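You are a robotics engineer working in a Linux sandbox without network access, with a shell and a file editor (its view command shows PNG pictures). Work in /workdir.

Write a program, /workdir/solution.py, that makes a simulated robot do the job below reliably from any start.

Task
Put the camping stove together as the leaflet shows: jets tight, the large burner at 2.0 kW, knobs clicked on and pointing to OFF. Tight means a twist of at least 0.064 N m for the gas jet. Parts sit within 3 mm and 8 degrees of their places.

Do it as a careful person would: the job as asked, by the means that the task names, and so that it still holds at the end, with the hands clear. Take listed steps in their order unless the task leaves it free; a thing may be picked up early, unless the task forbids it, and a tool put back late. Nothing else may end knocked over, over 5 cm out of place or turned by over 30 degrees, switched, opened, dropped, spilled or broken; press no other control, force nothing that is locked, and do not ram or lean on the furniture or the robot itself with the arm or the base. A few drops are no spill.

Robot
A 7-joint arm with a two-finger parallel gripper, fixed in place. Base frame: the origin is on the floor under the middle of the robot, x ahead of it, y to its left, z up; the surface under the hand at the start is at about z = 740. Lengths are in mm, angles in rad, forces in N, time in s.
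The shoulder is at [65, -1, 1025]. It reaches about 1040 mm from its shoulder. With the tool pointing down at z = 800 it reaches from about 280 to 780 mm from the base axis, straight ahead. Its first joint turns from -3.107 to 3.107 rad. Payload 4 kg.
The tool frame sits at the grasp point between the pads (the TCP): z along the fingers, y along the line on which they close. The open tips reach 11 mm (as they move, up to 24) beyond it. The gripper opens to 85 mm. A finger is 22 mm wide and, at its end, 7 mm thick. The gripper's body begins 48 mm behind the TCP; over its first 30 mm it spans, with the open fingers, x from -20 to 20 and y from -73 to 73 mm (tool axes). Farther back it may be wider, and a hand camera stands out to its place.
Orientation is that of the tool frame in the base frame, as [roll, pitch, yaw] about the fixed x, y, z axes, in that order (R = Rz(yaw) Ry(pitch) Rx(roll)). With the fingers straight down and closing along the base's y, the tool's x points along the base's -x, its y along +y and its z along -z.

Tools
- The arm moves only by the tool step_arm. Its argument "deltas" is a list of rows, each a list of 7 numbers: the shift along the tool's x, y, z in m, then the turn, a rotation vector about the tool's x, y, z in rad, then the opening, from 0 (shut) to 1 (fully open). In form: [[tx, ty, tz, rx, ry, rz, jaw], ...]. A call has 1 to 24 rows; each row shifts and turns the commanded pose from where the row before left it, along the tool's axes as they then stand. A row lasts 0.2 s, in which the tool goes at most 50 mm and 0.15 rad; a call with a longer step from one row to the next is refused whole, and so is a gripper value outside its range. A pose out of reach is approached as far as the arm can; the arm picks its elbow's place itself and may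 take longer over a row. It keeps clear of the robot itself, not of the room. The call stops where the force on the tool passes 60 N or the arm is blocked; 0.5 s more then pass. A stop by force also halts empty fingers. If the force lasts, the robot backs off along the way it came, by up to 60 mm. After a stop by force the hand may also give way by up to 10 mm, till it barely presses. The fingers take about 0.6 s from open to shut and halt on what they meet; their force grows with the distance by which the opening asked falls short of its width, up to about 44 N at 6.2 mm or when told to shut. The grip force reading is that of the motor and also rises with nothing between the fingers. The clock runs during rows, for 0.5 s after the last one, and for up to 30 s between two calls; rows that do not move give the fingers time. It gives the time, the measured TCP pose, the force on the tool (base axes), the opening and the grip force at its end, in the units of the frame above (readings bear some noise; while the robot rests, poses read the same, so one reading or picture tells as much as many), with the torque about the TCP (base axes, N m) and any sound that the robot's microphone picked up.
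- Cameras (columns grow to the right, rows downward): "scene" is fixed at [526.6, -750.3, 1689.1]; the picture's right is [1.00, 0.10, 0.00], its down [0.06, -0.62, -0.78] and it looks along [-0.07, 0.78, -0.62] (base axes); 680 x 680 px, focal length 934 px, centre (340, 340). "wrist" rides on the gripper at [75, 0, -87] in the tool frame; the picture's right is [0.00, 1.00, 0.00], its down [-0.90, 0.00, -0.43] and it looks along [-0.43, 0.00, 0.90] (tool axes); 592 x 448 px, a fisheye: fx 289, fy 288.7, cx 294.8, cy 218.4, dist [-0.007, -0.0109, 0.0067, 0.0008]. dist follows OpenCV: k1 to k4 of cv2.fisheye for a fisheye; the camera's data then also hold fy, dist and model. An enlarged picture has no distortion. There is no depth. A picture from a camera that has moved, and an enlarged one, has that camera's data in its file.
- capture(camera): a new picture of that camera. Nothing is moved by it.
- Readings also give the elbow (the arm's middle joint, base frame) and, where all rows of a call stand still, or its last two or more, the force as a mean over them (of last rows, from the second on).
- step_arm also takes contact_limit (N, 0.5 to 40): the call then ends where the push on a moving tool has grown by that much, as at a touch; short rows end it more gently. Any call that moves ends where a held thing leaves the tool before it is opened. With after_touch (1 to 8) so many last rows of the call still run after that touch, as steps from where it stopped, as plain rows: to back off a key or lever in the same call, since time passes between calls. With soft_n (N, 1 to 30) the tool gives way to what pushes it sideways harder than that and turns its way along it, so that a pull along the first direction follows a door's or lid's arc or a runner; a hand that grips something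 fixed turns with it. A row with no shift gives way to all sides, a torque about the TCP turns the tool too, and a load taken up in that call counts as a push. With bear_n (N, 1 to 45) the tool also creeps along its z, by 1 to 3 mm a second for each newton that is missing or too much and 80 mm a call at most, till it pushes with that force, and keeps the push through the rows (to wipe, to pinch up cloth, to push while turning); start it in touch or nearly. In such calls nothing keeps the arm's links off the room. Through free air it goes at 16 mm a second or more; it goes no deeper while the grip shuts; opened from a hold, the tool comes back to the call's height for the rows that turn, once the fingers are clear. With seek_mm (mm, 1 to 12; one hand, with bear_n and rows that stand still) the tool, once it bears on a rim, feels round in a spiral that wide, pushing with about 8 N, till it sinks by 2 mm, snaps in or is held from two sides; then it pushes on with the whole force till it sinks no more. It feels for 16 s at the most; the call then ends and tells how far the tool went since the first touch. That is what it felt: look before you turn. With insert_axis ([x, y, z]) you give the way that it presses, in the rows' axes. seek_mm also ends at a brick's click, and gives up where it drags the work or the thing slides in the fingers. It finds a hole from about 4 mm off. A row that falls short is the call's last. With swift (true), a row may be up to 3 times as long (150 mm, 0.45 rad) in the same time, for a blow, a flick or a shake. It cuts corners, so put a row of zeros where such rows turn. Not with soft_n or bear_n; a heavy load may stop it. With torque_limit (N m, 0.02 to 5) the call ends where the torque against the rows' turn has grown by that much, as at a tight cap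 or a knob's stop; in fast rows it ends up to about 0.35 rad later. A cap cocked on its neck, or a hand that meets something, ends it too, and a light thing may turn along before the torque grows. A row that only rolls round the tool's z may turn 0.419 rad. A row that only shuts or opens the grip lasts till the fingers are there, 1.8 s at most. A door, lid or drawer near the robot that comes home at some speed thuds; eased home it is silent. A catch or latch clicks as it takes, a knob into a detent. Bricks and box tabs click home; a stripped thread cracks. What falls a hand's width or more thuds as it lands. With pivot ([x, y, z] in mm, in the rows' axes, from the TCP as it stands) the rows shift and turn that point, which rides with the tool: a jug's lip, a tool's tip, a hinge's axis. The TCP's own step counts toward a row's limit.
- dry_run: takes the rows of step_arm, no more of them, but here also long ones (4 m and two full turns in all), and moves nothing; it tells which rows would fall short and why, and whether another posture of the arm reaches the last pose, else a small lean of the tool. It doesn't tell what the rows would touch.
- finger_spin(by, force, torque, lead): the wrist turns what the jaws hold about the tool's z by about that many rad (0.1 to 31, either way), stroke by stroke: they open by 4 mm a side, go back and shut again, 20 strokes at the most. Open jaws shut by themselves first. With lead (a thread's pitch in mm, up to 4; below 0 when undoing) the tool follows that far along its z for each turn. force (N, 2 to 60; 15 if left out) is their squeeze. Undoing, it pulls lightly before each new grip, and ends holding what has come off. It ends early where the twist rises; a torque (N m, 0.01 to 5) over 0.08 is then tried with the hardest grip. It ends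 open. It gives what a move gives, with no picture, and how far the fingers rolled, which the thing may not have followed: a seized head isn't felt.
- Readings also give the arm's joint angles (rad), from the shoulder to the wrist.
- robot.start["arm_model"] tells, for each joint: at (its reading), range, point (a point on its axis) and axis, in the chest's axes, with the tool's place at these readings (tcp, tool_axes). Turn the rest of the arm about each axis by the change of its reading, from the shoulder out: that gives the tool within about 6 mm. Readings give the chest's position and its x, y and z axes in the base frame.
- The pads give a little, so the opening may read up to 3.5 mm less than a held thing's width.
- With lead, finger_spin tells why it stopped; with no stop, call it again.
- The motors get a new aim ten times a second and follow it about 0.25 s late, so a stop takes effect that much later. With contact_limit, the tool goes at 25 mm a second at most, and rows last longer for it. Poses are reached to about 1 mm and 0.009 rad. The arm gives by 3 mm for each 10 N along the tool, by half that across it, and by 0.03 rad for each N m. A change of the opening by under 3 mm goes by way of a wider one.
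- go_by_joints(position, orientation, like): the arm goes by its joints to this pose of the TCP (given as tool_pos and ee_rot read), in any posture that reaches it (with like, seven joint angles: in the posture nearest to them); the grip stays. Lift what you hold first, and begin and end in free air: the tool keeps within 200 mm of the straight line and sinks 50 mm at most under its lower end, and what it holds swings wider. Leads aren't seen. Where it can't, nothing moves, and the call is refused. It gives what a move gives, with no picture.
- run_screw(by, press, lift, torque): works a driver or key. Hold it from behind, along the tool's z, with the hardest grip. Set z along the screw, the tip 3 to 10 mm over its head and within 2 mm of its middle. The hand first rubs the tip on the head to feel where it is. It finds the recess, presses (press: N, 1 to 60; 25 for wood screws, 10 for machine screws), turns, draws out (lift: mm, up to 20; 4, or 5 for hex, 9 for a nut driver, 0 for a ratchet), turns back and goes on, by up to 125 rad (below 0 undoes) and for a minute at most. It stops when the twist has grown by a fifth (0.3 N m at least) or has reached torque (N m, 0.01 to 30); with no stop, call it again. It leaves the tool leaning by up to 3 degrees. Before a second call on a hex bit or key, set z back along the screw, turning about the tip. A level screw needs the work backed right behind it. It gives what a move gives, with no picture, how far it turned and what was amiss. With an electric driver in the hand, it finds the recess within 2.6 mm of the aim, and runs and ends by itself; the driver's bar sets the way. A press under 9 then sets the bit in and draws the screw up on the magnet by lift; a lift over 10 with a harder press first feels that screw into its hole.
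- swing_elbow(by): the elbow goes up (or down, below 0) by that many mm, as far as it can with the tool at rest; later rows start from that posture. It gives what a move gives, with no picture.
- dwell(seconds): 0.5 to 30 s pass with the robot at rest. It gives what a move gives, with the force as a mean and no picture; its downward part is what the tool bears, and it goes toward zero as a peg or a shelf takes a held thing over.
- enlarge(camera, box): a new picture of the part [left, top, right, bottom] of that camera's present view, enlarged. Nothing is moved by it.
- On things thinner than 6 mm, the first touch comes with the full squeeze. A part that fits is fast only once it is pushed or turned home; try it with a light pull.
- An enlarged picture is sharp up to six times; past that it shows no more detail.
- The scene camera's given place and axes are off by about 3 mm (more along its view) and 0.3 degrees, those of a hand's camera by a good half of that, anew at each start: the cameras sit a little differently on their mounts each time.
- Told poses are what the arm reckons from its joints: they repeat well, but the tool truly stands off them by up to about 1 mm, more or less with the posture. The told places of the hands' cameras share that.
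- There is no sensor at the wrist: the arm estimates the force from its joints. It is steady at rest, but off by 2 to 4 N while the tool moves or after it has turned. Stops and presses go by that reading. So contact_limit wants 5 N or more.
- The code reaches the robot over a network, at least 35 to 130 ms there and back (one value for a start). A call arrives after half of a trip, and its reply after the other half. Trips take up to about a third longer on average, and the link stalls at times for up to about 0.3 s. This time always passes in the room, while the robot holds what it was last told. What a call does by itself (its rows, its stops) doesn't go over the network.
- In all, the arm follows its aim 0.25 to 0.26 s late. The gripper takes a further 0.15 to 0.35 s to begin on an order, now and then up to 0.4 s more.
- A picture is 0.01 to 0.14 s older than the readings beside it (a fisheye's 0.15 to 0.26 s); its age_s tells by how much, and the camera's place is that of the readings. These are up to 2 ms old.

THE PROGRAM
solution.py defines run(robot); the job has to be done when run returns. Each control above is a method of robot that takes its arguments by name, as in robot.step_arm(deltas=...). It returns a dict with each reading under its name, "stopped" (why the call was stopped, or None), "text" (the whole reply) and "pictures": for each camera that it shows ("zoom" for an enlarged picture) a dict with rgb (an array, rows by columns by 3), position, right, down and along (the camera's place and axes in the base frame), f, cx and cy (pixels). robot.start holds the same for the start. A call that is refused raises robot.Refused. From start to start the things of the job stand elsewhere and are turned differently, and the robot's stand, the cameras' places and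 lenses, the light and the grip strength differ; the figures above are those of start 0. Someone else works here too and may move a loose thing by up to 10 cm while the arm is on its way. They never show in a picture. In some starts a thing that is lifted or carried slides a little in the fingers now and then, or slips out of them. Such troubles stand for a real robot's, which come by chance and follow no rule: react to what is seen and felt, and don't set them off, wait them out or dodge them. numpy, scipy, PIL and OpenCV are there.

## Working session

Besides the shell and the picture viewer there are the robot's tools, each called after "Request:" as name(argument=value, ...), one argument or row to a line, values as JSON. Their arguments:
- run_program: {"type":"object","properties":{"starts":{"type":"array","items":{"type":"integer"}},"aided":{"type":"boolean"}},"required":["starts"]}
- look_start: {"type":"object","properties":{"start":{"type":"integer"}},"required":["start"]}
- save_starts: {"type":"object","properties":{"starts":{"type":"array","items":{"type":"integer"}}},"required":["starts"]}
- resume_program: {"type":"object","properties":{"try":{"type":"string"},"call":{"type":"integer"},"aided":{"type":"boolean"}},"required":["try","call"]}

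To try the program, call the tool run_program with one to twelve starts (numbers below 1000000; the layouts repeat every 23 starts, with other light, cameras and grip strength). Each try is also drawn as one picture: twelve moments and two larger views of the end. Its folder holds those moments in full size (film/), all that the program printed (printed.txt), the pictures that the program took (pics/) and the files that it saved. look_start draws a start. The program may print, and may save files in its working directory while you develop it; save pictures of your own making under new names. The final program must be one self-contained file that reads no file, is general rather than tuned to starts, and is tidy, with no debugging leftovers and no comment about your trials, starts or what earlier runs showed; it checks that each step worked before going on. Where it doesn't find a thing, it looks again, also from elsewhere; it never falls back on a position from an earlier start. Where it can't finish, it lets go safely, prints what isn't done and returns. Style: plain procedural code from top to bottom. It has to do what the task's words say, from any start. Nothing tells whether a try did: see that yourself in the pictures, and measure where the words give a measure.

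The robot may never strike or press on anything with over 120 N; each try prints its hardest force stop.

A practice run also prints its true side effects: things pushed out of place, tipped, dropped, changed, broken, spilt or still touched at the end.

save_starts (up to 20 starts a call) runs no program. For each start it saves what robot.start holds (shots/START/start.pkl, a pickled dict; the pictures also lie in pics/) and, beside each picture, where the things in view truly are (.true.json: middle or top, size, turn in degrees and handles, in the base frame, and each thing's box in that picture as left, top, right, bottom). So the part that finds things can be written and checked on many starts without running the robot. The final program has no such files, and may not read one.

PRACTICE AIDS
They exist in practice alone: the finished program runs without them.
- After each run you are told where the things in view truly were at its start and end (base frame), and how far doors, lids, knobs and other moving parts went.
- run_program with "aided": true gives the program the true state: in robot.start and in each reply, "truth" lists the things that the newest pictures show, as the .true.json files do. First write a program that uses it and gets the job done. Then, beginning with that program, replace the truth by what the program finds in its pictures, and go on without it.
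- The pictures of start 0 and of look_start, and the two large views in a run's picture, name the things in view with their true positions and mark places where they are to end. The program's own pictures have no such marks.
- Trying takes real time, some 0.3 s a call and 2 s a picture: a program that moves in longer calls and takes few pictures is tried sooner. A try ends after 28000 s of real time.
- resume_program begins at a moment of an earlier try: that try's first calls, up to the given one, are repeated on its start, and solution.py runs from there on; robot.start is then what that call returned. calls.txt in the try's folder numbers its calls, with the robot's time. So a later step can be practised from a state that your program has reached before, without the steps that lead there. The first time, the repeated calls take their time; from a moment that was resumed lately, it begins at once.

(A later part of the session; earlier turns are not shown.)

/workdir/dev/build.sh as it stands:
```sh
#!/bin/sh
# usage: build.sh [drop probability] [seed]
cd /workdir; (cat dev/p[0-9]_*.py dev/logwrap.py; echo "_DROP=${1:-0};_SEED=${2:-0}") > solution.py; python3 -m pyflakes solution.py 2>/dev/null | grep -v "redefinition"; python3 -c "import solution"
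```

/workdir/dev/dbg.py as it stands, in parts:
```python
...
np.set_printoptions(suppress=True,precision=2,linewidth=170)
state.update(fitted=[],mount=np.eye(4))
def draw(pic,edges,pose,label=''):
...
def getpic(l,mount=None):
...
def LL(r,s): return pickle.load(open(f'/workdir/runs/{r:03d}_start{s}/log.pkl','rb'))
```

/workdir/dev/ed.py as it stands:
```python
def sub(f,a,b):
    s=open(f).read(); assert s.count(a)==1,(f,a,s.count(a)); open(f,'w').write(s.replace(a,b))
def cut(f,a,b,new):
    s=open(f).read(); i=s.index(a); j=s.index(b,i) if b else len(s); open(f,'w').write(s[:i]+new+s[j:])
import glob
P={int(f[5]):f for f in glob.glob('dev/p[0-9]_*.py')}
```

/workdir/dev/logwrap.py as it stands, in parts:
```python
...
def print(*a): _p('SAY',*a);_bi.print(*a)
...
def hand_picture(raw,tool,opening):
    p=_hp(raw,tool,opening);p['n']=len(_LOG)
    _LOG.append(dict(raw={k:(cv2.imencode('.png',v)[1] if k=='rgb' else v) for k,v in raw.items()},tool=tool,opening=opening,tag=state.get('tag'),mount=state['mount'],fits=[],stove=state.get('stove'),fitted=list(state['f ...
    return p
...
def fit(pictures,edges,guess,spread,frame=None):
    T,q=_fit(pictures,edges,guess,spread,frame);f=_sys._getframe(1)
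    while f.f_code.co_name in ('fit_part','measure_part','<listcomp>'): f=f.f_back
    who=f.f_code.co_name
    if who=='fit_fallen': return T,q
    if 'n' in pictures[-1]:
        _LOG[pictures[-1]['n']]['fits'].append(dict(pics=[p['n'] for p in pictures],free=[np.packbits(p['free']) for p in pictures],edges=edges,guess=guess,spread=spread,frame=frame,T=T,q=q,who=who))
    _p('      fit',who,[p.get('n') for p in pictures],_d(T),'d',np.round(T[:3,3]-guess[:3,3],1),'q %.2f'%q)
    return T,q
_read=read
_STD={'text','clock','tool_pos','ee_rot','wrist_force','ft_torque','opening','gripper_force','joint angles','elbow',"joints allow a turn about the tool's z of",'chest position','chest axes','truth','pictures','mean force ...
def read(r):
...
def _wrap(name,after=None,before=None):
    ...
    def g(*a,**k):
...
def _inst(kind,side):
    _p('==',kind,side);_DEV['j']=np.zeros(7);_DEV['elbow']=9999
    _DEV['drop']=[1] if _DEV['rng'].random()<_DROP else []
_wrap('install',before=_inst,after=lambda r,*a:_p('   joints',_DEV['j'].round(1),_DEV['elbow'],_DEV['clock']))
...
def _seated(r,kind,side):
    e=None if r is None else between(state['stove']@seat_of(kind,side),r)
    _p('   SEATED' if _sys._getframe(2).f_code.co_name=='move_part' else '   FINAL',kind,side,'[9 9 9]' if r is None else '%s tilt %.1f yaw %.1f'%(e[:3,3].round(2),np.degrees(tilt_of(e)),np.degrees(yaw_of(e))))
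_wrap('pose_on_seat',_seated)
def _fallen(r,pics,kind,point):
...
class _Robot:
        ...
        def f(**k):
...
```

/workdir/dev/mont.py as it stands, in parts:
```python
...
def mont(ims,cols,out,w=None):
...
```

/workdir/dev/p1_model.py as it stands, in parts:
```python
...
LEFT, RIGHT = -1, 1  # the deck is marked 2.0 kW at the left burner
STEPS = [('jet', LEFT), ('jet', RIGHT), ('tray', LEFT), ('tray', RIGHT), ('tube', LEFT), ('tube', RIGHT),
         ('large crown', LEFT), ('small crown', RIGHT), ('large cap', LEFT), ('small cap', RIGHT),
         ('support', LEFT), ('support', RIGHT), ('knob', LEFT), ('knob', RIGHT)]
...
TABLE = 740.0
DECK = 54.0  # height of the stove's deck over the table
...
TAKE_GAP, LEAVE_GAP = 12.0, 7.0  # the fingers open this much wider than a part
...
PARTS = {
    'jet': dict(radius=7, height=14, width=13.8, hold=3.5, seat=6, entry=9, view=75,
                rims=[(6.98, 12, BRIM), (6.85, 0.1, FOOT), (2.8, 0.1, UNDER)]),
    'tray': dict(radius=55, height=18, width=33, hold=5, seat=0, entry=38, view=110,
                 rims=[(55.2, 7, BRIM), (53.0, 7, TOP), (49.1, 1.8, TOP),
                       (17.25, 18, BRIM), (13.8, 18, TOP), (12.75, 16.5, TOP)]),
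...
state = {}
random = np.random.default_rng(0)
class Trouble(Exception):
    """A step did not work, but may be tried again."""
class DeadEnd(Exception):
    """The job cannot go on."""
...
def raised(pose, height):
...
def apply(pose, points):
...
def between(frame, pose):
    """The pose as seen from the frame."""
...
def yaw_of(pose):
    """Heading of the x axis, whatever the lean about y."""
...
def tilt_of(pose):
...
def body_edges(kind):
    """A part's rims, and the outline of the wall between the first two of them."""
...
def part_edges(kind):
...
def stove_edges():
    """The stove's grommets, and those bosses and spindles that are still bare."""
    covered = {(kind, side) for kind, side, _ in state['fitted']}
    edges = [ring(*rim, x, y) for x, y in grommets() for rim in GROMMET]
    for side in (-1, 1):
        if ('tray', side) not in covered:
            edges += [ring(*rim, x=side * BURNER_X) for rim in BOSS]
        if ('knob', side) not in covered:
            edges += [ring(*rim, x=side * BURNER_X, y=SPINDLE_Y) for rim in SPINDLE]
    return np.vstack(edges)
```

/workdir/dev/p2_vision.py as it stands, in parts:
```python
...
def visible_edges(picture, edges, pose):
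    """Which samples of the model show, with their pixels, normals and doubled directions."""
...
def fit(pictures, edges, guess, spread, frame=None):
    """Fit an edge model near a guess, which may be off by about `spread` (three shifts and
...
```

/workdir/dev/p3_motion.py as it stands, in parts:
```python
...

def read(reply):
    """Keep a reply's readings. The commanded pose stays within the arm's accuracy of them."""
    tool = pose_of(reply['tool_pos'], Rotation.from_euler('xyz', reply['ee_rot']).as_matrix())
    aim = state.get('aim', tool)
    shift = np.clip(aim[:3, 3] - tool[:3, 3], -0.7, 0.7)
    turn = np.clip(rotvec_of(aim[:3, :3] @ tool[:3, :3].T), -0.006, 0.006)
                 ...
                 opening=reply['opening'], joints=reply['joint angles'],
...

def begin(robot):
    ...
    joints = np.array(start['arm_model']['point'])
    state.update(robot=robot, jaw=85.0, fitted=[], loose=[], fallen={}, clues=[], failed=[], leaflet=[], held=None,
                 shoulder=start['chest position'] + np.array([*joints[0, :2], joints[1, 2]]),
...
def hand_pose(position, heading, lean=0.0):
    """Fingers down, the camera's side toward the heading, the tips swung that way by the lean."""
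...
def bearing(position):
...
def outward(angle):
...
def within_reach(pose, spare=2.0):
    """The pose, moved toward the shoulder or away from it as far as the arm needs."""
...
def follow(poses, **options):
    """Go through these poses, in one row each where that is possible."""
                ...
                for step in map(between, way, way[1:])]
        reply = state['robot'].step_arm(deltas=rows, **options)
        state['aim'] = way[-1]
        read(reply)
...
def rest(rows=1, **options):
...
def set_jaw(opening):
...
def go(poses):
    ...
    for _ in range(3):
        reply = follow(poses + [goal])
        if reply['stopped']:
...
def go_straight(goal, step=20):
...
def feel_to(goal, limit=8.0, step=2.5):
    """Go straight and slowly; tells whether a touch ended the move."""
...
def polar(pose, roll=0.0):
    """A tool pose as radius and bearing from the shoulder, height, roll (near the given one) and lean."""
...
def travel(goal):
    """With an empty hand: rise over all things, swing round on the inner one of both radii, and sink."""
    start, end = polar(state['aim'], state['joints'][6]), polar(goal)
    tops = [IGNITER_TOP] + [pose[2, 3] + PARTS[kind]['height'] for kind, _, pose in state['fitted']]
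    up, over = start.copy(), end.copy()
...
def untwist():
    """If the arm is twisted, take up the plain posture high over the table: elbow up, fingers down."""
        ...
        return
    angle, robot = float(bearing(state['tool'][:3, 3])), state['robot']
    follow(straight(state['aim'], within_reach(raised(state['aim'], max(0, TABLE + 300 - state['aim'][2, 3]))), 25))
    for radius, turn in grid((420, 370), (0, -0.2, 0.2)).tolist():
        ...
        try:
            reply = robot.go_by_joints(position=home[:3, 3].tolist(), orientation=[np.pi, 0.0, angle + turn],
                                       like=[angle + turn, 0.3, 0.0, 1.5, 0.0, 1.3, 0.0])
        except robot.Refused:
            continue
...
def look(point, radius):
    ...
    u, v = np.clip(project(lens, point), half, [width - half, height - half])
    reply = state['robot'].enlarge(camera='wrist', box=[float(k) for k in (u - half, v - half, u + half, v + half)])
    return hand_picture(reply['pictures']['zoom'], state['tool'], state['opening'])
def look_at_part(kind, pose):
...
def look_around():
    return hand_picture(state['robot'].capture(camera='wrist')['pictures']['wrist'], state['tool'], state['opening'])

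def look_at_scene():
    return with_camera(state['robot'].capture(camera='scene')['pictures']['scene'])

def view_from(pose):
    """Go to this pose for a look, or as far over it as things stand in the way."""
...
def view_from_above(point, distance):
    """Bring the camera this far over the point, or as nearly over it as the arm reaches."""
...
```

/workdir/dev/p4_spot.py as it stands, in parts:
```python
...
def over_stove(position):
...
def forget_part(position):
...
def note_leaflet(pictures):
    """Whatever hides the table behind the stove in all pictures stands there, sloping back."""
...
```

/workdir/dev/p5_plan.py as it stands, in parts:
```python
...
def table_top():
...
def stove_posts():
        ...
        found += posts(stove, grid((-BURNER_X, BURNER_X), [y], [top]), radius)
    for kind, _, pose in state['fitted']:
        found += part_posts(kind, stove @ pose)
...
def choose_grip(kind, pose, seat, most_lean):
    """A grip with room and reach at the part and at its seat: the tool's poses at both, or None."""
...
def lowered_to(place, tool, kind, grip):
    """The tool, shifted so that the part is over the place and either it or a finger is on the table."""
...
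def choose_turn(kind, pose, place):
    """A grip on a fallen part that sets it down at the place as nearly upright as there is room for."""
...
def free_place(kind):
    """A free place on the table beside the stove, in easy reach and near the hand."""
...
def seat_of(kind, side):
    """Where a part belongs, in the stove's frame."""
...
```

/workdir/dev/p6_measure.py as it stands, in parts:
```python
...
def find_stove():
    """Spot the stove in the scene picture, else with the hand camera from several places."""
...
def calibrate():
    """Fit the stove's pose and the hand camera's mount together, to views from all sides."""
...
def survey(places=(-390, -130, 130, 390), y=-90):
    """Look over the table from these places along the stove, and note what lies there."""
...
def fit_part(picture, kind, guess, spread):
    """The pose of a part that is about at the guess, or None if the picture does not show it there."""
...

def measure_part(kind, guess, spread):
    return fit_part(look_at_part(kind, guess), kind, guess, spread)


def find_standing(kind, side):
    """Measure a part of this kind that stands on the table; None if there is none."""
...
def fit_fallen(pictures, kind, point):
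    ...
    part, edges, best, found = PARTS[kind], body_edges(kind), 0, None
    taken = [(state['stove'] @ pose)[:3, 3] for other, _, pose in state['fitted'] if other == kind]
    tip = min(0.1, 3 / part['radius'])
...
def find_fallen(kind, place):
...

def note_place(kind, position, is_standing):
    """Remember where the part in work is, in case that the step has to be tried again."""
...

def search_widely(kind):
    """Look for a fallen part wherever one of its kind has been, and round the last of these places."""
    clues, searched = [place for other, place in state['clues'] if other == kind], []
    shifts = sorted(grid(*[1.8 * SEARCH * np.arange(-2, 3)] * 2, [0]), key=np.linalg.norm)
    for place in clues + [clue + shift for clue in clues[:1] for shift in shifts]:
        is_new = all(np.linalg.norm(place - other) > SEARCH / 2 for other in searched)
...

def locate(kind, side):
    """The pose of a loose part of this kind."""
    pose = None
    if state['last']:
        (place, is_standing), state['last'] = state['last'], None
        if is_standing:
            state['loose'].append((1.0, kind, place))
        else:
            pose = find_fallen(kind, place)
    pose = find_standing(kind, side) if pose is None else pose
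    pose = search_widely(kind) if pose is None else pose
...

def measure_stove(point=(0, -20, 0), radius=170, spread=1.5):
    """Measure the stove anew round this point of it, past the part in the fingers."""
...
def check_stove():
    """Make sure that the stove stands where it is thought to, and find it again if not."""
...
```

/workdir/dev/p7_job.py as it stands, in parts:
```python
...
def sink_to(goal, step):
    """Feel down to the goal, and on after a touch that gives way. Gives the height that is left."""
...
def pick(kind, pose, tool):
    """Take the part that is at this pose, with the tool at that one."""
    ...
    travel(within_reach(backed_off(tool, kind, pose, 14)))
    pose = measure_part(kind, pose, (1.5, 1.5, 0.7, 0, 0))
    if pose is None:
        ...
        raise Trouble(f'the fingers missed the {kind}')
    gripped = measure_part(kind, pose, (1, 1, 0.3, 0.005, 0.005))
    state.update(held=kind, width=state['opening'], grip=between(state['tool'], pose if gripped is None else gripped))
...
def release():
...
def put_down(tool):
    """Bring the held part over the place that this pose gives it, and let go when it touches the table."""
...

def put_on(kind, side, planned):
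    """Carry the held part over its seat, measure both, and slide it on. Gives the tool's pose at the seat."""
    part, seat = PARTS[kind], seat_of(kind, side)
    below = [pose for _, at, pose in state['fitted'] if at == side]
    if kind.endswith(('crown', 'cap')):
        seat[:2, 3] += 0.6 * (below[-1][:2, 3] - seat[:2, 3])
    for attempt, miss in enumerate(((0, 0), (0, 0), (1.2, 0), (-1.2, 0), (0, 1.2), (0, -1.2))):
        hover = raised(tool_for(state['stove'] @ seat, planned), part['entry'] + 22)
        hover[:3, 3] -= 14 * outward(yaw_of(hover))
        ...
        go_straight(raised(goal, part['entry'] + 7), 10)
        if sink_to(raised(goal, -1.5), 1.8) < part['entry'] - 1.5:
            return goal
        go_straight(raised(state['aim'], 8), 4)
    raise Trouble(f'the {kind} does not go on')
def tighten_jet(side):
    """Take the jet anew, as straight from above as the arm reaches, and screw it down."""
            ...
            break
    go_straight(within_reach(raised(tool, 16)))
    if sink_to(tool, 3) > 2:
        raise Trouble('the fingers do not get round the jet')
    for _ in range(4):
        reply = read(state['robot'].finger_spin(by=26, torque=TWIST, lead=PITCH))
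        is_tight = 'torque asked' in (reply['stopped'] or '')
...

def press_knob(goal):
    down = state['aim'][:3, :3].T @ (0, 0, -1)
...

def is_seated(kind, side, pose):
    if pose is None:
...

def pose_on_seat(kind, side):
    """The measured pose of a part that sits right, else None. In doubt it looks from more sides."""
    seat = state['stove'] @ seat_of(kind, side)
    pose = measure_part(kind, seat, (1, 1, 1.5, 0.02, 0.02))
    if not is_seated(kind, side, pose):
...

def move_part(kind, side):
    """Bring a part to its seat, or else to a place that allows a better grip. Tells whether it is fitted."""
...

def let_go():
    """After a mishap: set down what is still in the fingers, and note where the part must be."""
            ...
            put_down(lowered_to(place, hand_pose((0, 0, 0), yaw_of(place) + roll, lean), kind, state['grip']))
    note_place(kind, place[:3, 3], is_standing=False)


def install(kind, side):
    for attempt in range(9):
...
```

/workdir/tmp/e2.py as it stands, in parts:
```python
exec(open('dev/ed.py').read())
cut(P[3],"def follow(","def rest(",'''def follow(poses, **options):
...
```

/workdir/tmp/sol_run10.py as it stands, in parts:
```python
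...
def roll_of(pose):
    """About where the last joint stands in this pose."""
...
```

```bash
cd /workdir && grep -n "\[10[3-9]\]" runs/016_start16/dev.txt | cut -c1-170; grep -n "FALLEN 109" -A4 runs/016_start14/dev.txt | cut -c1-170; cat > tmp/t5.py <<'E'
exec(open('dev/dbg.py').read())
l=LL(16,16)[106];f=l['fits'][0];state.update(stove=l['stove']);p=getpic(l);g=f['guess']
for sp in ((1.5,1.5,.7,0,0,.04),(2,2,1.5,0,0,.04),(3,3,2,0,0,.04)):
    r=[fit([p],f['edges'],g,sp,f['frame']) for _ in range(5)]
    print(sp,[(round(q,2),(T-g)[:3,3].round(1).tolist()) for T,q in r])
T,q=max(r,key=lambda x:x[1])
mont([draw(p,f['edges'],f['T']),draw(p,f['edges'],T)],2,'tmp/a.png')
E
python3 tmp/t5.py
```

```text
174:      fit find_standing [104] 277.31 763.34 739.47 yaw -0.0 tilt 0.0 d [-0.9 -0.5 -0.9] q 0.90
175:      fit find_standing [104] 277.27 763.32 739.43 yaw -114.6 tilt 0.0 d [-0. -0. -0.] q 0.85
177:      fit pick [105] 276.92 761.82 737.09 yaw -115.8 tilt 0.0 d [-0.4 -1.5 -2.3] q 0.80
178:      fit pick [106] 278.45 761.96 737.52 yaw -115.3 tilt 0.4 d [1.5 0.1 0.4] q 0.54
179:      fit measure_grip [107] 372.96 549.87 825.67 yaw -91.4 tilt 0.6 d [-1.   0.6  1. ] q 0.67
180:      fit measure_grip [107] 372.82 549.36 827.00 yaw -91.6 tilt 0.3 d [-1.2  0.1  2.3] q 0.83
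181:      fit measure_stove [108] 434.92 499.60 794.53 yaw -45.9 tilt 0.0 d [ 0.1 -0.1  0.2] q 0.63
183:      fit pose_on_seat [109] 374.17 563.34 793.60 yaw -0.4 tilt 0.3 d [ 0.5  0.5 -0.9] q 0.80
165:FALLEN 109 ([149.0, 783.0, 750.0], 2) at [-450.0, 7.0, -44.0] true [((150.0, 783.0, 748.0), 0)]
166-   PLAN [([-0.24, 0.27], [0.1, 1.1, -0.3]), ([-0.06, 0.24], [0.0, 0.7, -0.1])] direct
167-      fit pick [110] 150.89 783.19 741.64 yaw 0.0 tilt 1.5 d [ 1.5 -0.4 -0.3] q 0.53
168-      fit pick [111] 152.21 783.36 740.54 yaw 0.0 tilt 1.2 d [ 1.3  0.2 -1.1] q 0.77
169-      fit measure_grip [112] 386.59 505.09 858.60 yaw -16.4 tilt 0.6 d [-0.2 -0.2 -0.4] q 0.84
(1.5, 1.5, 0.7, 0, 0, 0.04) [(0.81, [0.7, 0.7, 2.7]), (0.81, [0.7, 0.7, 2.7]), (0.81, [0.7, 0.7, 2.7]), (0.81, [0.7, 0.7, 2.7]), (0.8, [0.7, 0.7, 2.7])]
(2, 2, 1.5, 0, 0, 0.04) [(0.8, [0.7, 0.7, 2.7]), (0.8, [0.7, 0.7, 2.7]), (0.8, [0.7, 0.7, 2.7]), (0.8, [0.7, 0.7, 2.7]), (0.8, [0.7, 0.7, 2.7])]
(3, 3, 2, 0, 0, 0.04) [(0.81, [0.7, 0.7, 2.7]), (0.8, [0.7, 0.7, 2.7]), (0.8, [0.7, 0.7, 2.7]), (0.8, [0.7, 0.7, 2.7]), (0.8, [0.7, 0.7, 2.7])]
```

View /workdir/tmp/a.png

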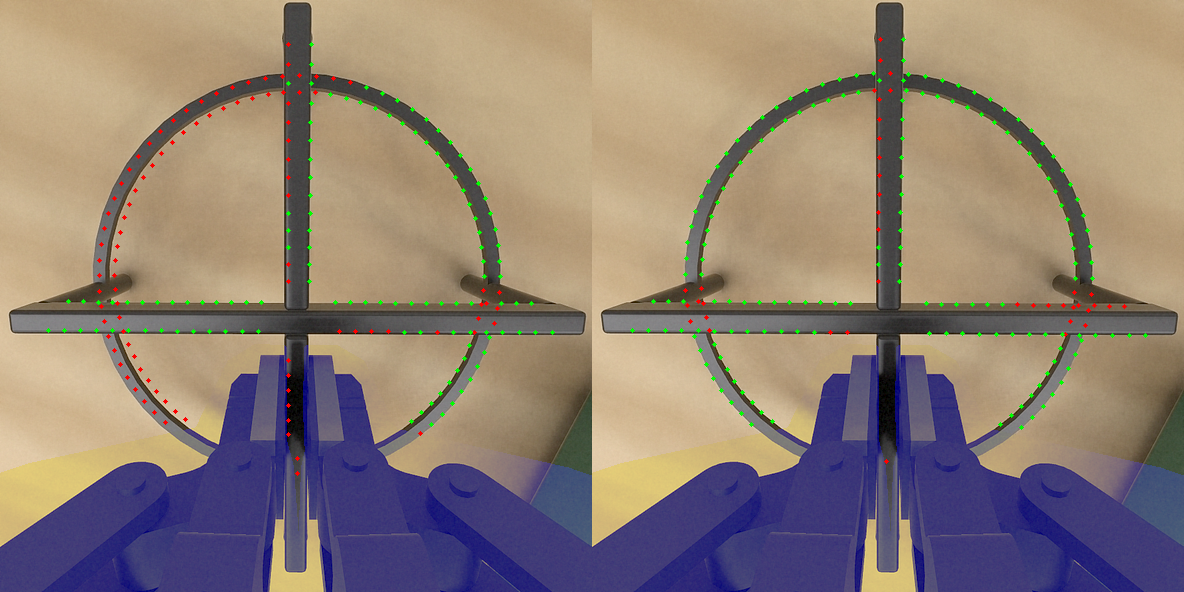

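```bash
cd /workdir && cat > tmp/t6.py <<'E'
exec(open('dev/dbg.py').read())
NE={}
for k in PARTS: NE[part_edges(k).tobytes()]=k;NE[body_edges(k).tobytes()]=k
R={}
for s in (8,9,11,14,16,21):
    L=LL(16,s)
    for i,l in enumerate(L[:-1]):
        if l['fits'] and L[i+1]['fits'] and l['fits'][0]['who']=='pick' and L[i+1]['fits'][0]['who']=='pick' and L[i-1]['fits'] and L[i-1]['fits'][-1]['who']=='find_standing':
            a,b=l['fits'][0],L[i+1]['fits'][0];kind=NE[a['edges'].tobytes()]
            R.setdefault(kind,[]).append((s,a['guess'][2,3]-740,a['T'][2,3]-740,b['T'][2,3]-740,l['raw'].get('age_s')))
for k,v in R.items():
    print(k,' '.join('%d:%.1f/%.1f/%.1f'%x[:4] for x in v))
print([x[4] for x in R['jet']])
E
python3 tmp/t6.py
```

```text
jet 8:0.5/0.7/0.7 8:0.3/0.5/0.6 9:0.3/0.3/0.3 9:0.2/0.7/0.6 11:1.2/1.1/1.2 11:1.3/1.3/1.3 14:0.0/-0.1/-0.0 14:0.1/0.1/0.1 16:0.3/0.6/0.6 16:0.2/0.6/0.6 21:1.7/1.6/1.7 21:1.8/1.8/1.9
tray 8:-0.1/-0.5/-0.1 8:-0.1/-0.0/-0.0 9:-0.1/-0.8/-0.4 9:0.1/-0.1/-0.0 11:1.0/-0.5/1.1 11:0.6/-0.2/0.9 14:-0.3/-1.3/-0.4 14:-0.3/-0.5/-0.1 16:-0.1/-0.6/-0.1 16:-0.0/-0.3/-0.2 21:1.7/1.4/1.5 21:1.8/1.1/1.5
tube 8:-0.2/-0.0/0.1 8:0.0/0.2/0.1 9:0.0/0.3/0.0 9:-0.1/-0.0/-0.1 11:0.9/0.2/0.7 11:1.0/-0.6/0.8 14:-0.3/-0.4/-0.4 14:-0.1/-0.2/-0.3 16:0.3/-0.4/-0.1 16:0.0/-0.1/-0.0 21:1.6/1.5/1.4 21:1.3/1.9/1.7
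large crown 8:0.9/0.4/0.6 9:0.7/-0.1/0.2 11:2.0/1.1/1.5 14:0.2/-0.4/-0.1 16:1.0/0.3/0.3 21:2.3/1.8/2.0
small crown 8:0.2/0.1/0.3 9:0.4/0.4/0.5 11:2.2/0.0/1.6 14:0.6/-0.8/0.2 16:0.8/0.3/0.4 21:2.3/1.7/2.0
large cap 8:0.2/-1.3/0.2 9:-0.2/0.2/0.1 11:1.1/-0.3/1.2 14:0.1/-1.0/-0.0 16:-0.0/0.3/-0.0 21:1.2/0.1/1.8
small cap 8:-0.1/-0.1/0.2 9:-0.0/0.1/0.2 11:1.3/1.0/1.3 14:-0.0/-0.3/-0.0 16:0.3/-0.9/0.0 21:2.2/1.8/1.7
support 9:-0.4/1.4/-0.2 9:-0.1/-0.4/-0.1 11:1.1/1.0/1.0 11:0.9/0.4/0.9 14:-0.4/-0.0/-0.2 14:-0.3/-0.4/-0.0 16:-0.6/-2.9/-2.5 16:-0.4/-0.5/0.1 21:1.7/2.8/1.8 21:1.5/0.9/1.8
knob 11:0.6/0.9/1.1 11:1.0/0.7/1.1 14:-0.6/-0.2/-0.1 14:-0.6/-0.4/-0.0 16:-0.1/0.1/0.3 16:-0.0/-0.0/0.1 21:1.1/1.7/1.6 21:1.7/1.5/1.7 21:1.5/1.6/1.5
[0.205, 0.207, 0.226, 0.229, 0.227, 0.228, 0.197, 0.211, 0.225, 0.23, 0.223, 0.209]
```

```bash
cd /workdir && cat > tmp/e3.py <<'E'
exec(open('dev/ed.py').read())
sub(P[3],"follow(poses + [goal])","follow(poses + [goal, goal])")
cut(P[6],"def note_place(","def search_widely",'''def note_place(kind, pose, is_standing):
    """Remember where a part was left, so that it is sought there first."""
    place = np.array([*pose[:2, 3], TABLE])
    state['clues'].insert(0, (kind, place))
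    if is_standing:
        state['loose'].append((2.0, kind, place))
    else:
        state['fallen'][kind] = place


''')
cut(P[6],"def locate(","def measure_stove",'''def locate(kind, side):
    """The pose of a loose part of this kind."""
    pose = find_fallen(kind, state['fallen'].pop(kind)) if kind in state['fallen'] else None
    pose = find_standing(kind, side) if pose is None else pose
    pose = search_widely(kind) if pose is None else pose
    forget_part(apply(pose, (0, 0, PARTS[kind]['height'] / 2)))
    return pose


''')
sub(P[6],"(2.0, kind, place)","(1.0, kind, place)")
sub(P[6],'''def measure_part(kind, guess, spread):
    return fit_part(look_at_part(kind, guess), kind, guess, spread)
''','''def measure_again(kind, pose, spread):
    """Measure a part from close by. One that the stove hides is taken to be where it was."""
    picture = look_at_part(kind, pose)
    is_hidden = len(visible_edges(picture, part_edges(kind), pose)[0]) < 22
    return pose if is_hidden else fit_part(picture, kind, pose, spread)
''')
sub(P[7],"measure_part(kind, pose, (1.5, 1.5, 0.7, 0, 0))","measure_again(kind, pose, (1.5, 1.5, 1, 0, 0))")
sub(P[7],"measure_part(kind, pose, (1, 1, 0.3, 0.005, 0.005))","measure_again(kind, pose, (1.2, 1.2, 0.7, 0.005, 0.005))")
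sub(P[7],"measure_part(kind, seat, (1, 1, 1.5, 0.02, 0.02))","fit_part(look_at_part(kind, seat), kind, seat, (1, 1, 1.5, 0.02, 0.02))")
cut(P[7],"def move_part(","def let_go",'''def stands_on_table(pose):
    return tilt_of(pose) < 0.06 and pose[2, 3] < table_top() + 4


def move_part(kind, side):
    """Bring a part to its seat. One that has fallen or is hard to reach is first set on a free place."""
    pose, grips, place = locate(kind, side), None, None
    try:
        if stands_on_table(pose):
            grips = choose_grip(kind, pose, state['stove'] @ seat_of(kind, side), 0.25 if kind in ('jet', 'knob') else 0.7)
        if grips is None:
            place = free_place(kind)
            grips = choose_grip(kind, pose, place, 1.1) or choose_turn(kind, pose, place)
        pick(kind, pose, grips[0])
    except Trouble:
        state['failed'] += grips[:1] if grips else ()
        note_place(kind, pose, stands_on_table(pose))
        raise
    if place is not None:
        put_down(grips[1])
        note_place(kind, place, is_standing=tilt_of(grips[1] @ state['grip']) < 0.06)
        if pose[2, 3] > TABLE + DECK / 2:
            check_fitted()
        return
    state['has_snapped'] = False
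    goal = put_on(kind, side, grips[1])
    if kind == 'knob':
        press_knob(goal)
    note_place(kind, goal @ state['grip'], is_standing=False)
    release()
    if kind == 'jet':
        tighten_jet(side)
    if not confirm_seat(kind, side):
        raise Trouble(f'the {kind} does not sit right')


''')
sub(P[7],"note_place(kind, place[:3, 3], is_standing=False)\n\n\ndef install","note_place(kind, place, is_standing=False)\n\n\ndef install")
print(open(P[7]).read().count('measure_part'))
E
python3 tmp/e3.py; grep -n "FALLEN" runs/016_start*/dev.txt | cut -c1-150 | awk '{print}' | grep -v None | wc -l
```

```text
0
54
```

```bash
cd /workdir && cat > tmp/e4.py <<'E'
exec(open('dev/ed.py').read())
# fitted becomes a dict
sub(P[3],"fitted=[], loose","fitted={}, loose")
sub(P[1],"    covered = {(kind, side) for kind, side, _ in state['fitted']}\n","")
sub(P[1],"('tray', side) not in covered","('tray', side) not in state['fitted']")
sub(P[1],"('knob', side) not in covered","('knob', side) not in state['fitted']")
sub(P[3],"for kind, _, pose in state['fitted']]","for (kind, _), pose in state['fitted'].items()]")
sub(P[5],"for kind, _, pose in state['fitted']:","for (kind, _), pose in state['fitted'].items():")
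sub(P[6],"for other, _, pose in state['fitted'] if","for (other, _), pose in state['fitted'].items() if")
sub(P[7],'''    below = [pose for _, at, pose in state['fitted'] if at == side]
    if kind.endswith(('crown', 'cap')):
        seat[:2, 3] += 0.6 * (below[-1][:2, 3] - seat[:2, 3])
''','''    if kind.endswith(('crown', 'cap')):
        below = state['fitted'][STEPS[STEPS.index((kind, side)) - 2]]
        seat[:2, 3] += 0.6 * (below[:2, 3] - seat[:2, 3])
''')
sub(P[3],'''        reply = state['robot'].step_arm(deltas=rows, **options)
''','''        reply = call('step_arm', deltas=rows, **options)
''')
sub(P[3],"def read(reply):",'''def call(control, **arguments):
    try:
        return getattr(state['robot'], control)(**arguments)
    except state['robot'].Refused as refusal:
        raise Trouble(f'{control} was refused ({refusal})') from None


def read(reply):''')
sub(P[3],"    angle, robot = float(bearing(state['tool'][:3, 3])), state['robot']\n","    angle = float(bearing(state['tool'][:3, 3]))\n")
sub(P[3],'''            reply = robot.go_by_joints(position=home[:3, 3].tolist(), orientation=[np.pi, 0.0, angle + turn],
                                       like=[angle + turn, 0.3, 0.0, 1.5, 0.0, 1.3, 0.0])
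        except robot.Refused:''','''            reply = call('go_by_joints', position=home[:3, 3].tolist(), orientation=[np.pi, 0.0, angle + turn],
                         like=[angle + turn, 0.3, 0.0, 1.5, 0.0, 1.3, 0.0])
        except Trouble:''')
sub(P[3],"state['robot'].enlarge(camera","call('enlarge', camera")
sub(P[3],"state['robot'].capture(camera='wrist')","call('capture', camera='wrist')")
sub(P[3],"state['robot'].capture(camera='scene')","call('capture', camera='scene')")
sub(P[7],"state['robot'].finger_spin(by","call('finger_spin', by")
sub(P[7],"    go_straight(within_reach(raised(tool, 16)))\n","    set_jaw(PARTS['jet']['width'] + LEAVE_GAP)\n    go_straight(within_reach(raised(tool, 16)))\n")
cut(P[7],"def pose_on_seat(",None,'''def confirm_seat(kind, side):
    """Measure a part on its seat, in doubt from more sides. It counts as fitted only if it sits right."""
    seat = state['stove'] @ seat_of(kind, side)
    state['fitted'].pop((kind, side), None)
    note_place(kind, seat, is_standing=False)
    pose = fit_part(look_at_part(kind, seat), kind, seat, (1, 1, 1.5, 0.02, 0.02))
    if not is_seated(kind, side, pose):
        check_stove()
        pose = find_fallen(kind, seat[:3, 3])
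    if is_seated(kind, side, pose):
        state['fitted'][kind, side] = between(state['stove'], pose)
        del state['fallen'][kind], state['clues'][0]
    return (kind, side) in state['fitted']


def let_go():
    """After a mishap: set down what is still in the fingers, and note where the part must be."""
    kind, state['held'] = state['held'], None
    if kind is None:
        return
    rest(3)
    note_place(kind, state['tool'] @ state['grip'], is_standing=False)
    if state['opening'] > 1.5:
        state.update(held=kind, width=state['opening'])
        if feel_to(raised(state['aim'], 15), 12, 4):
            release()
        else:
            place, (roll, lean) = free_place(kind), polar(state['aim'])[3:]
            put_down(lowered_to(place, hand_pose((0, 0, 0), yaw_of(place) + roll, lean), kind, state['grip']))
            note_place(kind, place, is_standing=False)


# ------------------------------------------------------------------ the job

def look_over_the_table():
    """Find the stove, calibrate the hand camera on it, and note the parts and the leaflet."""
    for _ in range(3):
        try:
            untwist()
            find_stove()
            calibrate()
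            note_leaflet(survey())
            state['clues'] = [(kind, position) for _, kind, position in state['loose']]
            return
        except Trouble as trouble:
            print(f'Trying again: {trouble}.')
    raise DeadEnd('the table could not be looked over')


def check_fitted():
    """Look at the fitted parts once more, from the last one down to the first that sits right on each burner."""
    check_stove()
    for side in (LEFT, RIGHT):
        for kind in [kind for kind, at in STEPS[::-1] if at == side and (kind, side) in state['fitted']]:
            view_from_above((state['stove'] @ seat_of(kind, side))[:3, 3], 200)
            if confirm_seat(kind, side) and kind not in ('knob', 'support'):
                break


def bring_to_seat(kind, side, pose):
    """Tells whether the part got there: one that has fallen or is hard to reach is first set on a free place."""
    is_standing = tilt_of(pose) < 0.06 and pose[2, 3] < table_top() + 4
    grips = place = None
    try:
        if is_standing:
            most_lean = 0.25 if kind in ('jet', 'knob') else 0.7
            grips = choose_grip(kind, pose, state['stove'] @ seat_of(kind, side), most_lean)
        if grips is None:
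            place = free_place(kind)
            grips = choose_grip(kind, pose, place, 1.1) or choose_turn(kind, pose, place)
        pick(kind, pose, grips[0])
    except Trouble:
        state['failed'] += grips[:1] if grips else ()
        note_place(kind, pose, is_standing)
        raise
    if place is None:
        put_on(kind, side, grips[1])
        return True
    put_down(grips[1])
    note_place(kind, place, is_standing=tilt_of(grips[1] @ state['grip']) < 0.06)
    if over_stove(pose[:3, 3]):
        check_fitted()
    return False


def install(kind, side):
    pose = locate(kind, side)
    if is_seated(kind, side, raised(pose, -1)) or bring_to_seat(kind, side, pose):
        seat = state['stove'] @ seat_of(kind, side)
        note_place(kind, seat, is_standing=False)
        if state['held']:
            release()
        else:
            view_from(hand_pose(apply(seat, (0, 0, PARTS[kind]['height'] + 45)), bearing(seat[:3, 3])))
        if kind == 'jet':
            tighten_jet(side)
        if not confirm_seat(kind, side):
            raise Trouble(f'the {kind} does not sit right')


def open_steps():
    return [step for step in STEPS if step not in state['fitted']]


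def assemble():
    """Work through the steps in their order, going back to any whose part has left its seat."""
    attempts, is_in_doubt = dict.fromkeys(STEPS, 0), False
    while open_steps():
        kind, side = open_steps()[0]
        attempts[kind, side] += 1
        is_covered = kind != 'knob' and ('support', side) in state['fitted']
        if attempts[kind, side] > 12 or is_covered:
            raise DeadEnd(f'the {kind} could not be fitted')
        try:
            let_go()
            untwist()
            if is_in_doubt:
                check_stove()
            install(kind, side)
            if not open_steps():
                check_fitted()
            is_in_doubt = False
        except Trouble as trouble:
            print(f'Trying again: {trouble}.')
            is_in_doubt = True


def withdraw():
    """Let go of anything that is held, and take the hand up and away."""
    for _ in range(3):
        try:
            let_go()
            angle = bearing(state['tool'][:3, 3])
            travel(hand_pose(state['shoulder'] + 400 * outward(angle), angle))
            return
        except Trouble as trouble:
            print(f'The hand is not clear yet: {trouble}.')


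def run(robot):
    begin(robot)
    try:
        look_over_the_table()
        assemble()
    except DeadEnd as reason:
        print(f'Stopped: {reason}.')
    withdraw()
    missing = [f"{'left' if side == LEFT else 'right'} {kind}" for kind, side in open_steps()]
    print('Not done: ' + ', '.join(missing) + '.' if missing else 'The stove is assembled.')
''')
# knob pressing moves into put_on
s=open(P[7]).read();i=s.index("def press_knob");j=s.index("def is_seated");pk=s[i:j];s=s[:i]+s[j:];k=s.index("def put_on");open(P[7],'w').write(s[:k]+pk+s[k:])
sub(P[7],"measure both, and slide it on. Gives the tool's pose at the seat.","measure both, and slide it on.")
sub(P[7],'''        if sink_to(raised(goal, -1.5), 1.8) < part['entry'] - 1.5:
            return goal
''','''        state['has_snapped'] = False
        if sink_to(raised(goal, -1.5), 1.8) < part['entry'] - 1.5:
            if kind == 'knob':
                press_knob(goal)
            return
''')
# dev wrappers
W='dev/logwrap.py'
sub(W,"fitted=list(state['fitted'])","fitted=dict(state['fitted'])")
sub(W,"('fit_part','measure_part','<listcomp>')","('fit_part','measure_again','<listcomp>')")
sub(W,'''    _DEV['drop']=[1] if _DEV['rng'].random()<_DROP else []''','''    if (kind,side) not in _DEV: _DEV[kind,side]=1;_DEV['drop']=[1] if _DEV['rng'].random()<_DROP else []''')
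sub(W,'''    e=None if r is None else between(state['stove']@seat_of(kind,side),r)''','''    r=state['fitted'].get((kind,side));e=None if r is None else between(seat_of(kind,side),r)''')
sub(W,"=='move_part'","=='install'")
sub(W,"_wrap('pose_on_seat'","_wrap('confirm_seat'")
sub(W,'''    if who=='fit_fallen': return T,q
''','''    if who=='fit_fallen': return T,q
    T0,q0=T,q
    if 'fit_part' in (_sys._getframe(1).f_code.co_name,_sys._getframe(2).f_code.co_name):
        _DEV.setdefault('three',[]).append((T,q))
        if len(_DEV['three'])<3: return T,q
        T,q=max(_DEV.pop('three'),key=lambda x:x[1])
''')
sub(W,'''q %.2f'%q)
    return T,q''','''q %.2f'%q)
    return T0,q0''')
sub('dev/dbg.py',"fitted=[]","fitted={},failed=[]")
E
python3 tmp/e4.py && sh dev/build.sh 0 && cat tmp/s4.py
```

```text
exec(open('dev/dbg.py').read())
class R: pass
for i in range(23):
    s,sc,wr,st,parts=shot(i);r=R();r.start=s;begin(r);state['stove']=st
    state['loose']=[(1,k,p) for k,p,_ in parts];out=[];t=time.time()
    for k,side in STEPS:
        c=sorted([x for x in parts if x[0]==k],key=lambda x:-side*apply(np.linalg.inv(st),x[1])[0])[0]
        forget_part(c[1]);pose=upright(*c[1],c[2]+(np.pi/4 if k=='support' else np.pi/2))
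        most=0.25 if k in ('jet','knob') else .7
        g=choose_grip(k,pose,st@seat_of(k,side),most)
        if g is None:
            state['tool']=raised(pose,120);place=free_place(k);g=choose_grip(k,pose,place,1.1)
            g2=choose_grip(k,place,st@seat_of(k,side),most)
            out.append(f'{k}{side} RELOC {between(st,place)[:2,3]} {g is not None} {g2 is not None}')
        if g is not None:
            lean=polar(g[0])[4];w=PARTS[k]['width'];ob=obstacles()
            c1,c2=clearance(apply(g[0],hand_points(w+TAKE_GAP)),ob),clearance(apply(g[1],hand_points(w+LEAVE_GAP)),ob)
            tw=max(abs(wrist_joints(x)[0]) for x in g)
            if abs(lean)>.45 or min(c1,c2)<3 or tw>.3 or (k=='jet' and abs(lean)>.01): out.append('%s%d L%.2f r%.1f,%.1f c%.0f,%.0f tw%.1f'%(k,side,lean,roll_of(g[0]),roll_of(g[1]),c1,c2,tw))
        state['fitted'].append((k,side,seat_of(k,side)))
    print(i,'%.0fs'%(time.time()-t),' | '.join(out))
```

```bash
cd /workdir && cat > tmp/e5.py <<'E'
exec(open('dev/ed.py').read())
sub(P[6],"    state['clues'].insert(0, (kind, place))\n    if is_standing:","    if is_standing:")
sub(P[6],'''    pose = find_fallen(kind, state['fallen'].pop(kind)) if kind in state['fallen'] else None
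''','''    pose = None
    if kind in state['fallen']:
        state['clues'].insert(0, (kind, state['fallen'][kind]))
        pose = find_fallen(kind, state['fallen'][kind])
        del state['fallen'][kind]
''')
sub(P[6],"[clue + shift for clue in clues[:1] for shift in shifts]","[clue + shift for clue in clues[:2] for shift in shifts]")
sub(P[6],"and round the last of these places","and round the likeliest of these places")
sub(P[7],"del state['fallen'][kind], state['clues'][0]","del state['fallen'][kind]")
sub('tmp/s4.py',"state['fitted'].append((k,side,seat_of(k,side)))","state['fitted'][k,side]=seat_of(k,side)")
sub('tmp/s4.py',"roll_of(g[0]),roll_of(g[1])","polar(g[0])[3],polar(g[1])[3]")
E
python3 tmp/e5.py && sh dev/build.sh 0 && timeout 570 python3 tmp/s4.py | cut -c1-330
```

```text
0 12s knob1 L0.18 r-0.9,0.4 c3,11 tw0.5
1 10s jet-1 L0.12 r-0.0,-0.0 c12,8 tw0.0 | support1 L0.30 r0.3,-0.7 c12,10 tw0.3
2 9s support-1 L0.54 r0.3,0.4 c12,10 tw0.6
3 10s knob-1 RELOC [-260. -171.] True True
4 9s 
5 9s jet1 L0.06 r0.0,0.1 c10,8 tw0.0 | support-1 L0.42 r-0.5,0.6 c12,10 tw0.4
6 9s support1 L0.42 r-0.8,-0.8 c12,10 tw0.5
7 8s 
8 9s 
9 8s support-1 L0.48 r-0.5,0.5 c12,10 tw0.6
10 10s jet-1 L0.06 r0.7,-0.0 c6,8 tw0.1 | support-1 L0.42 r0.6,0.6 c12,10 tw0.5 | knob1 RELOC [ 260. -171.] True True
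11 8s jet-1 L0.12 r0.8,-0.1 c12,8 tw0.2 | jet1 L0.06 r-0.5,-0.0 c12,8 tw0.1 | support-1 L0.54 r0.7,0.6 c12,10 tw0.6 | support1 L0.42 r-0.1,0.8 c12,10 tw0.4
12 9s large cap-1 L0.48 r-0.0,0.1 c12,5 tw0.1 | knob-1 RELOC [-260. -171.] True True
13 9s 
14 10s support1 L0.36 r0.2,-0.8 c12,10 tw0.4
15 10s 
16 10s 
17 7s support-1 L0.36 r0.6,0.6 c12,10 tw0.3 | support1 L0.42 r0.6,-0.7 c12,10 tw0.5
18 9s 
19 8s 
20 8s 
21 6s jet-1 L0.06 r0.7,0.0 c12,8 tw0.1 | support-1 L0.48 r0.7,0.5 c12,10 tw0.5
22 6s support-1 L0.48 r0.2,0.5 c12,10 tw0.6
```

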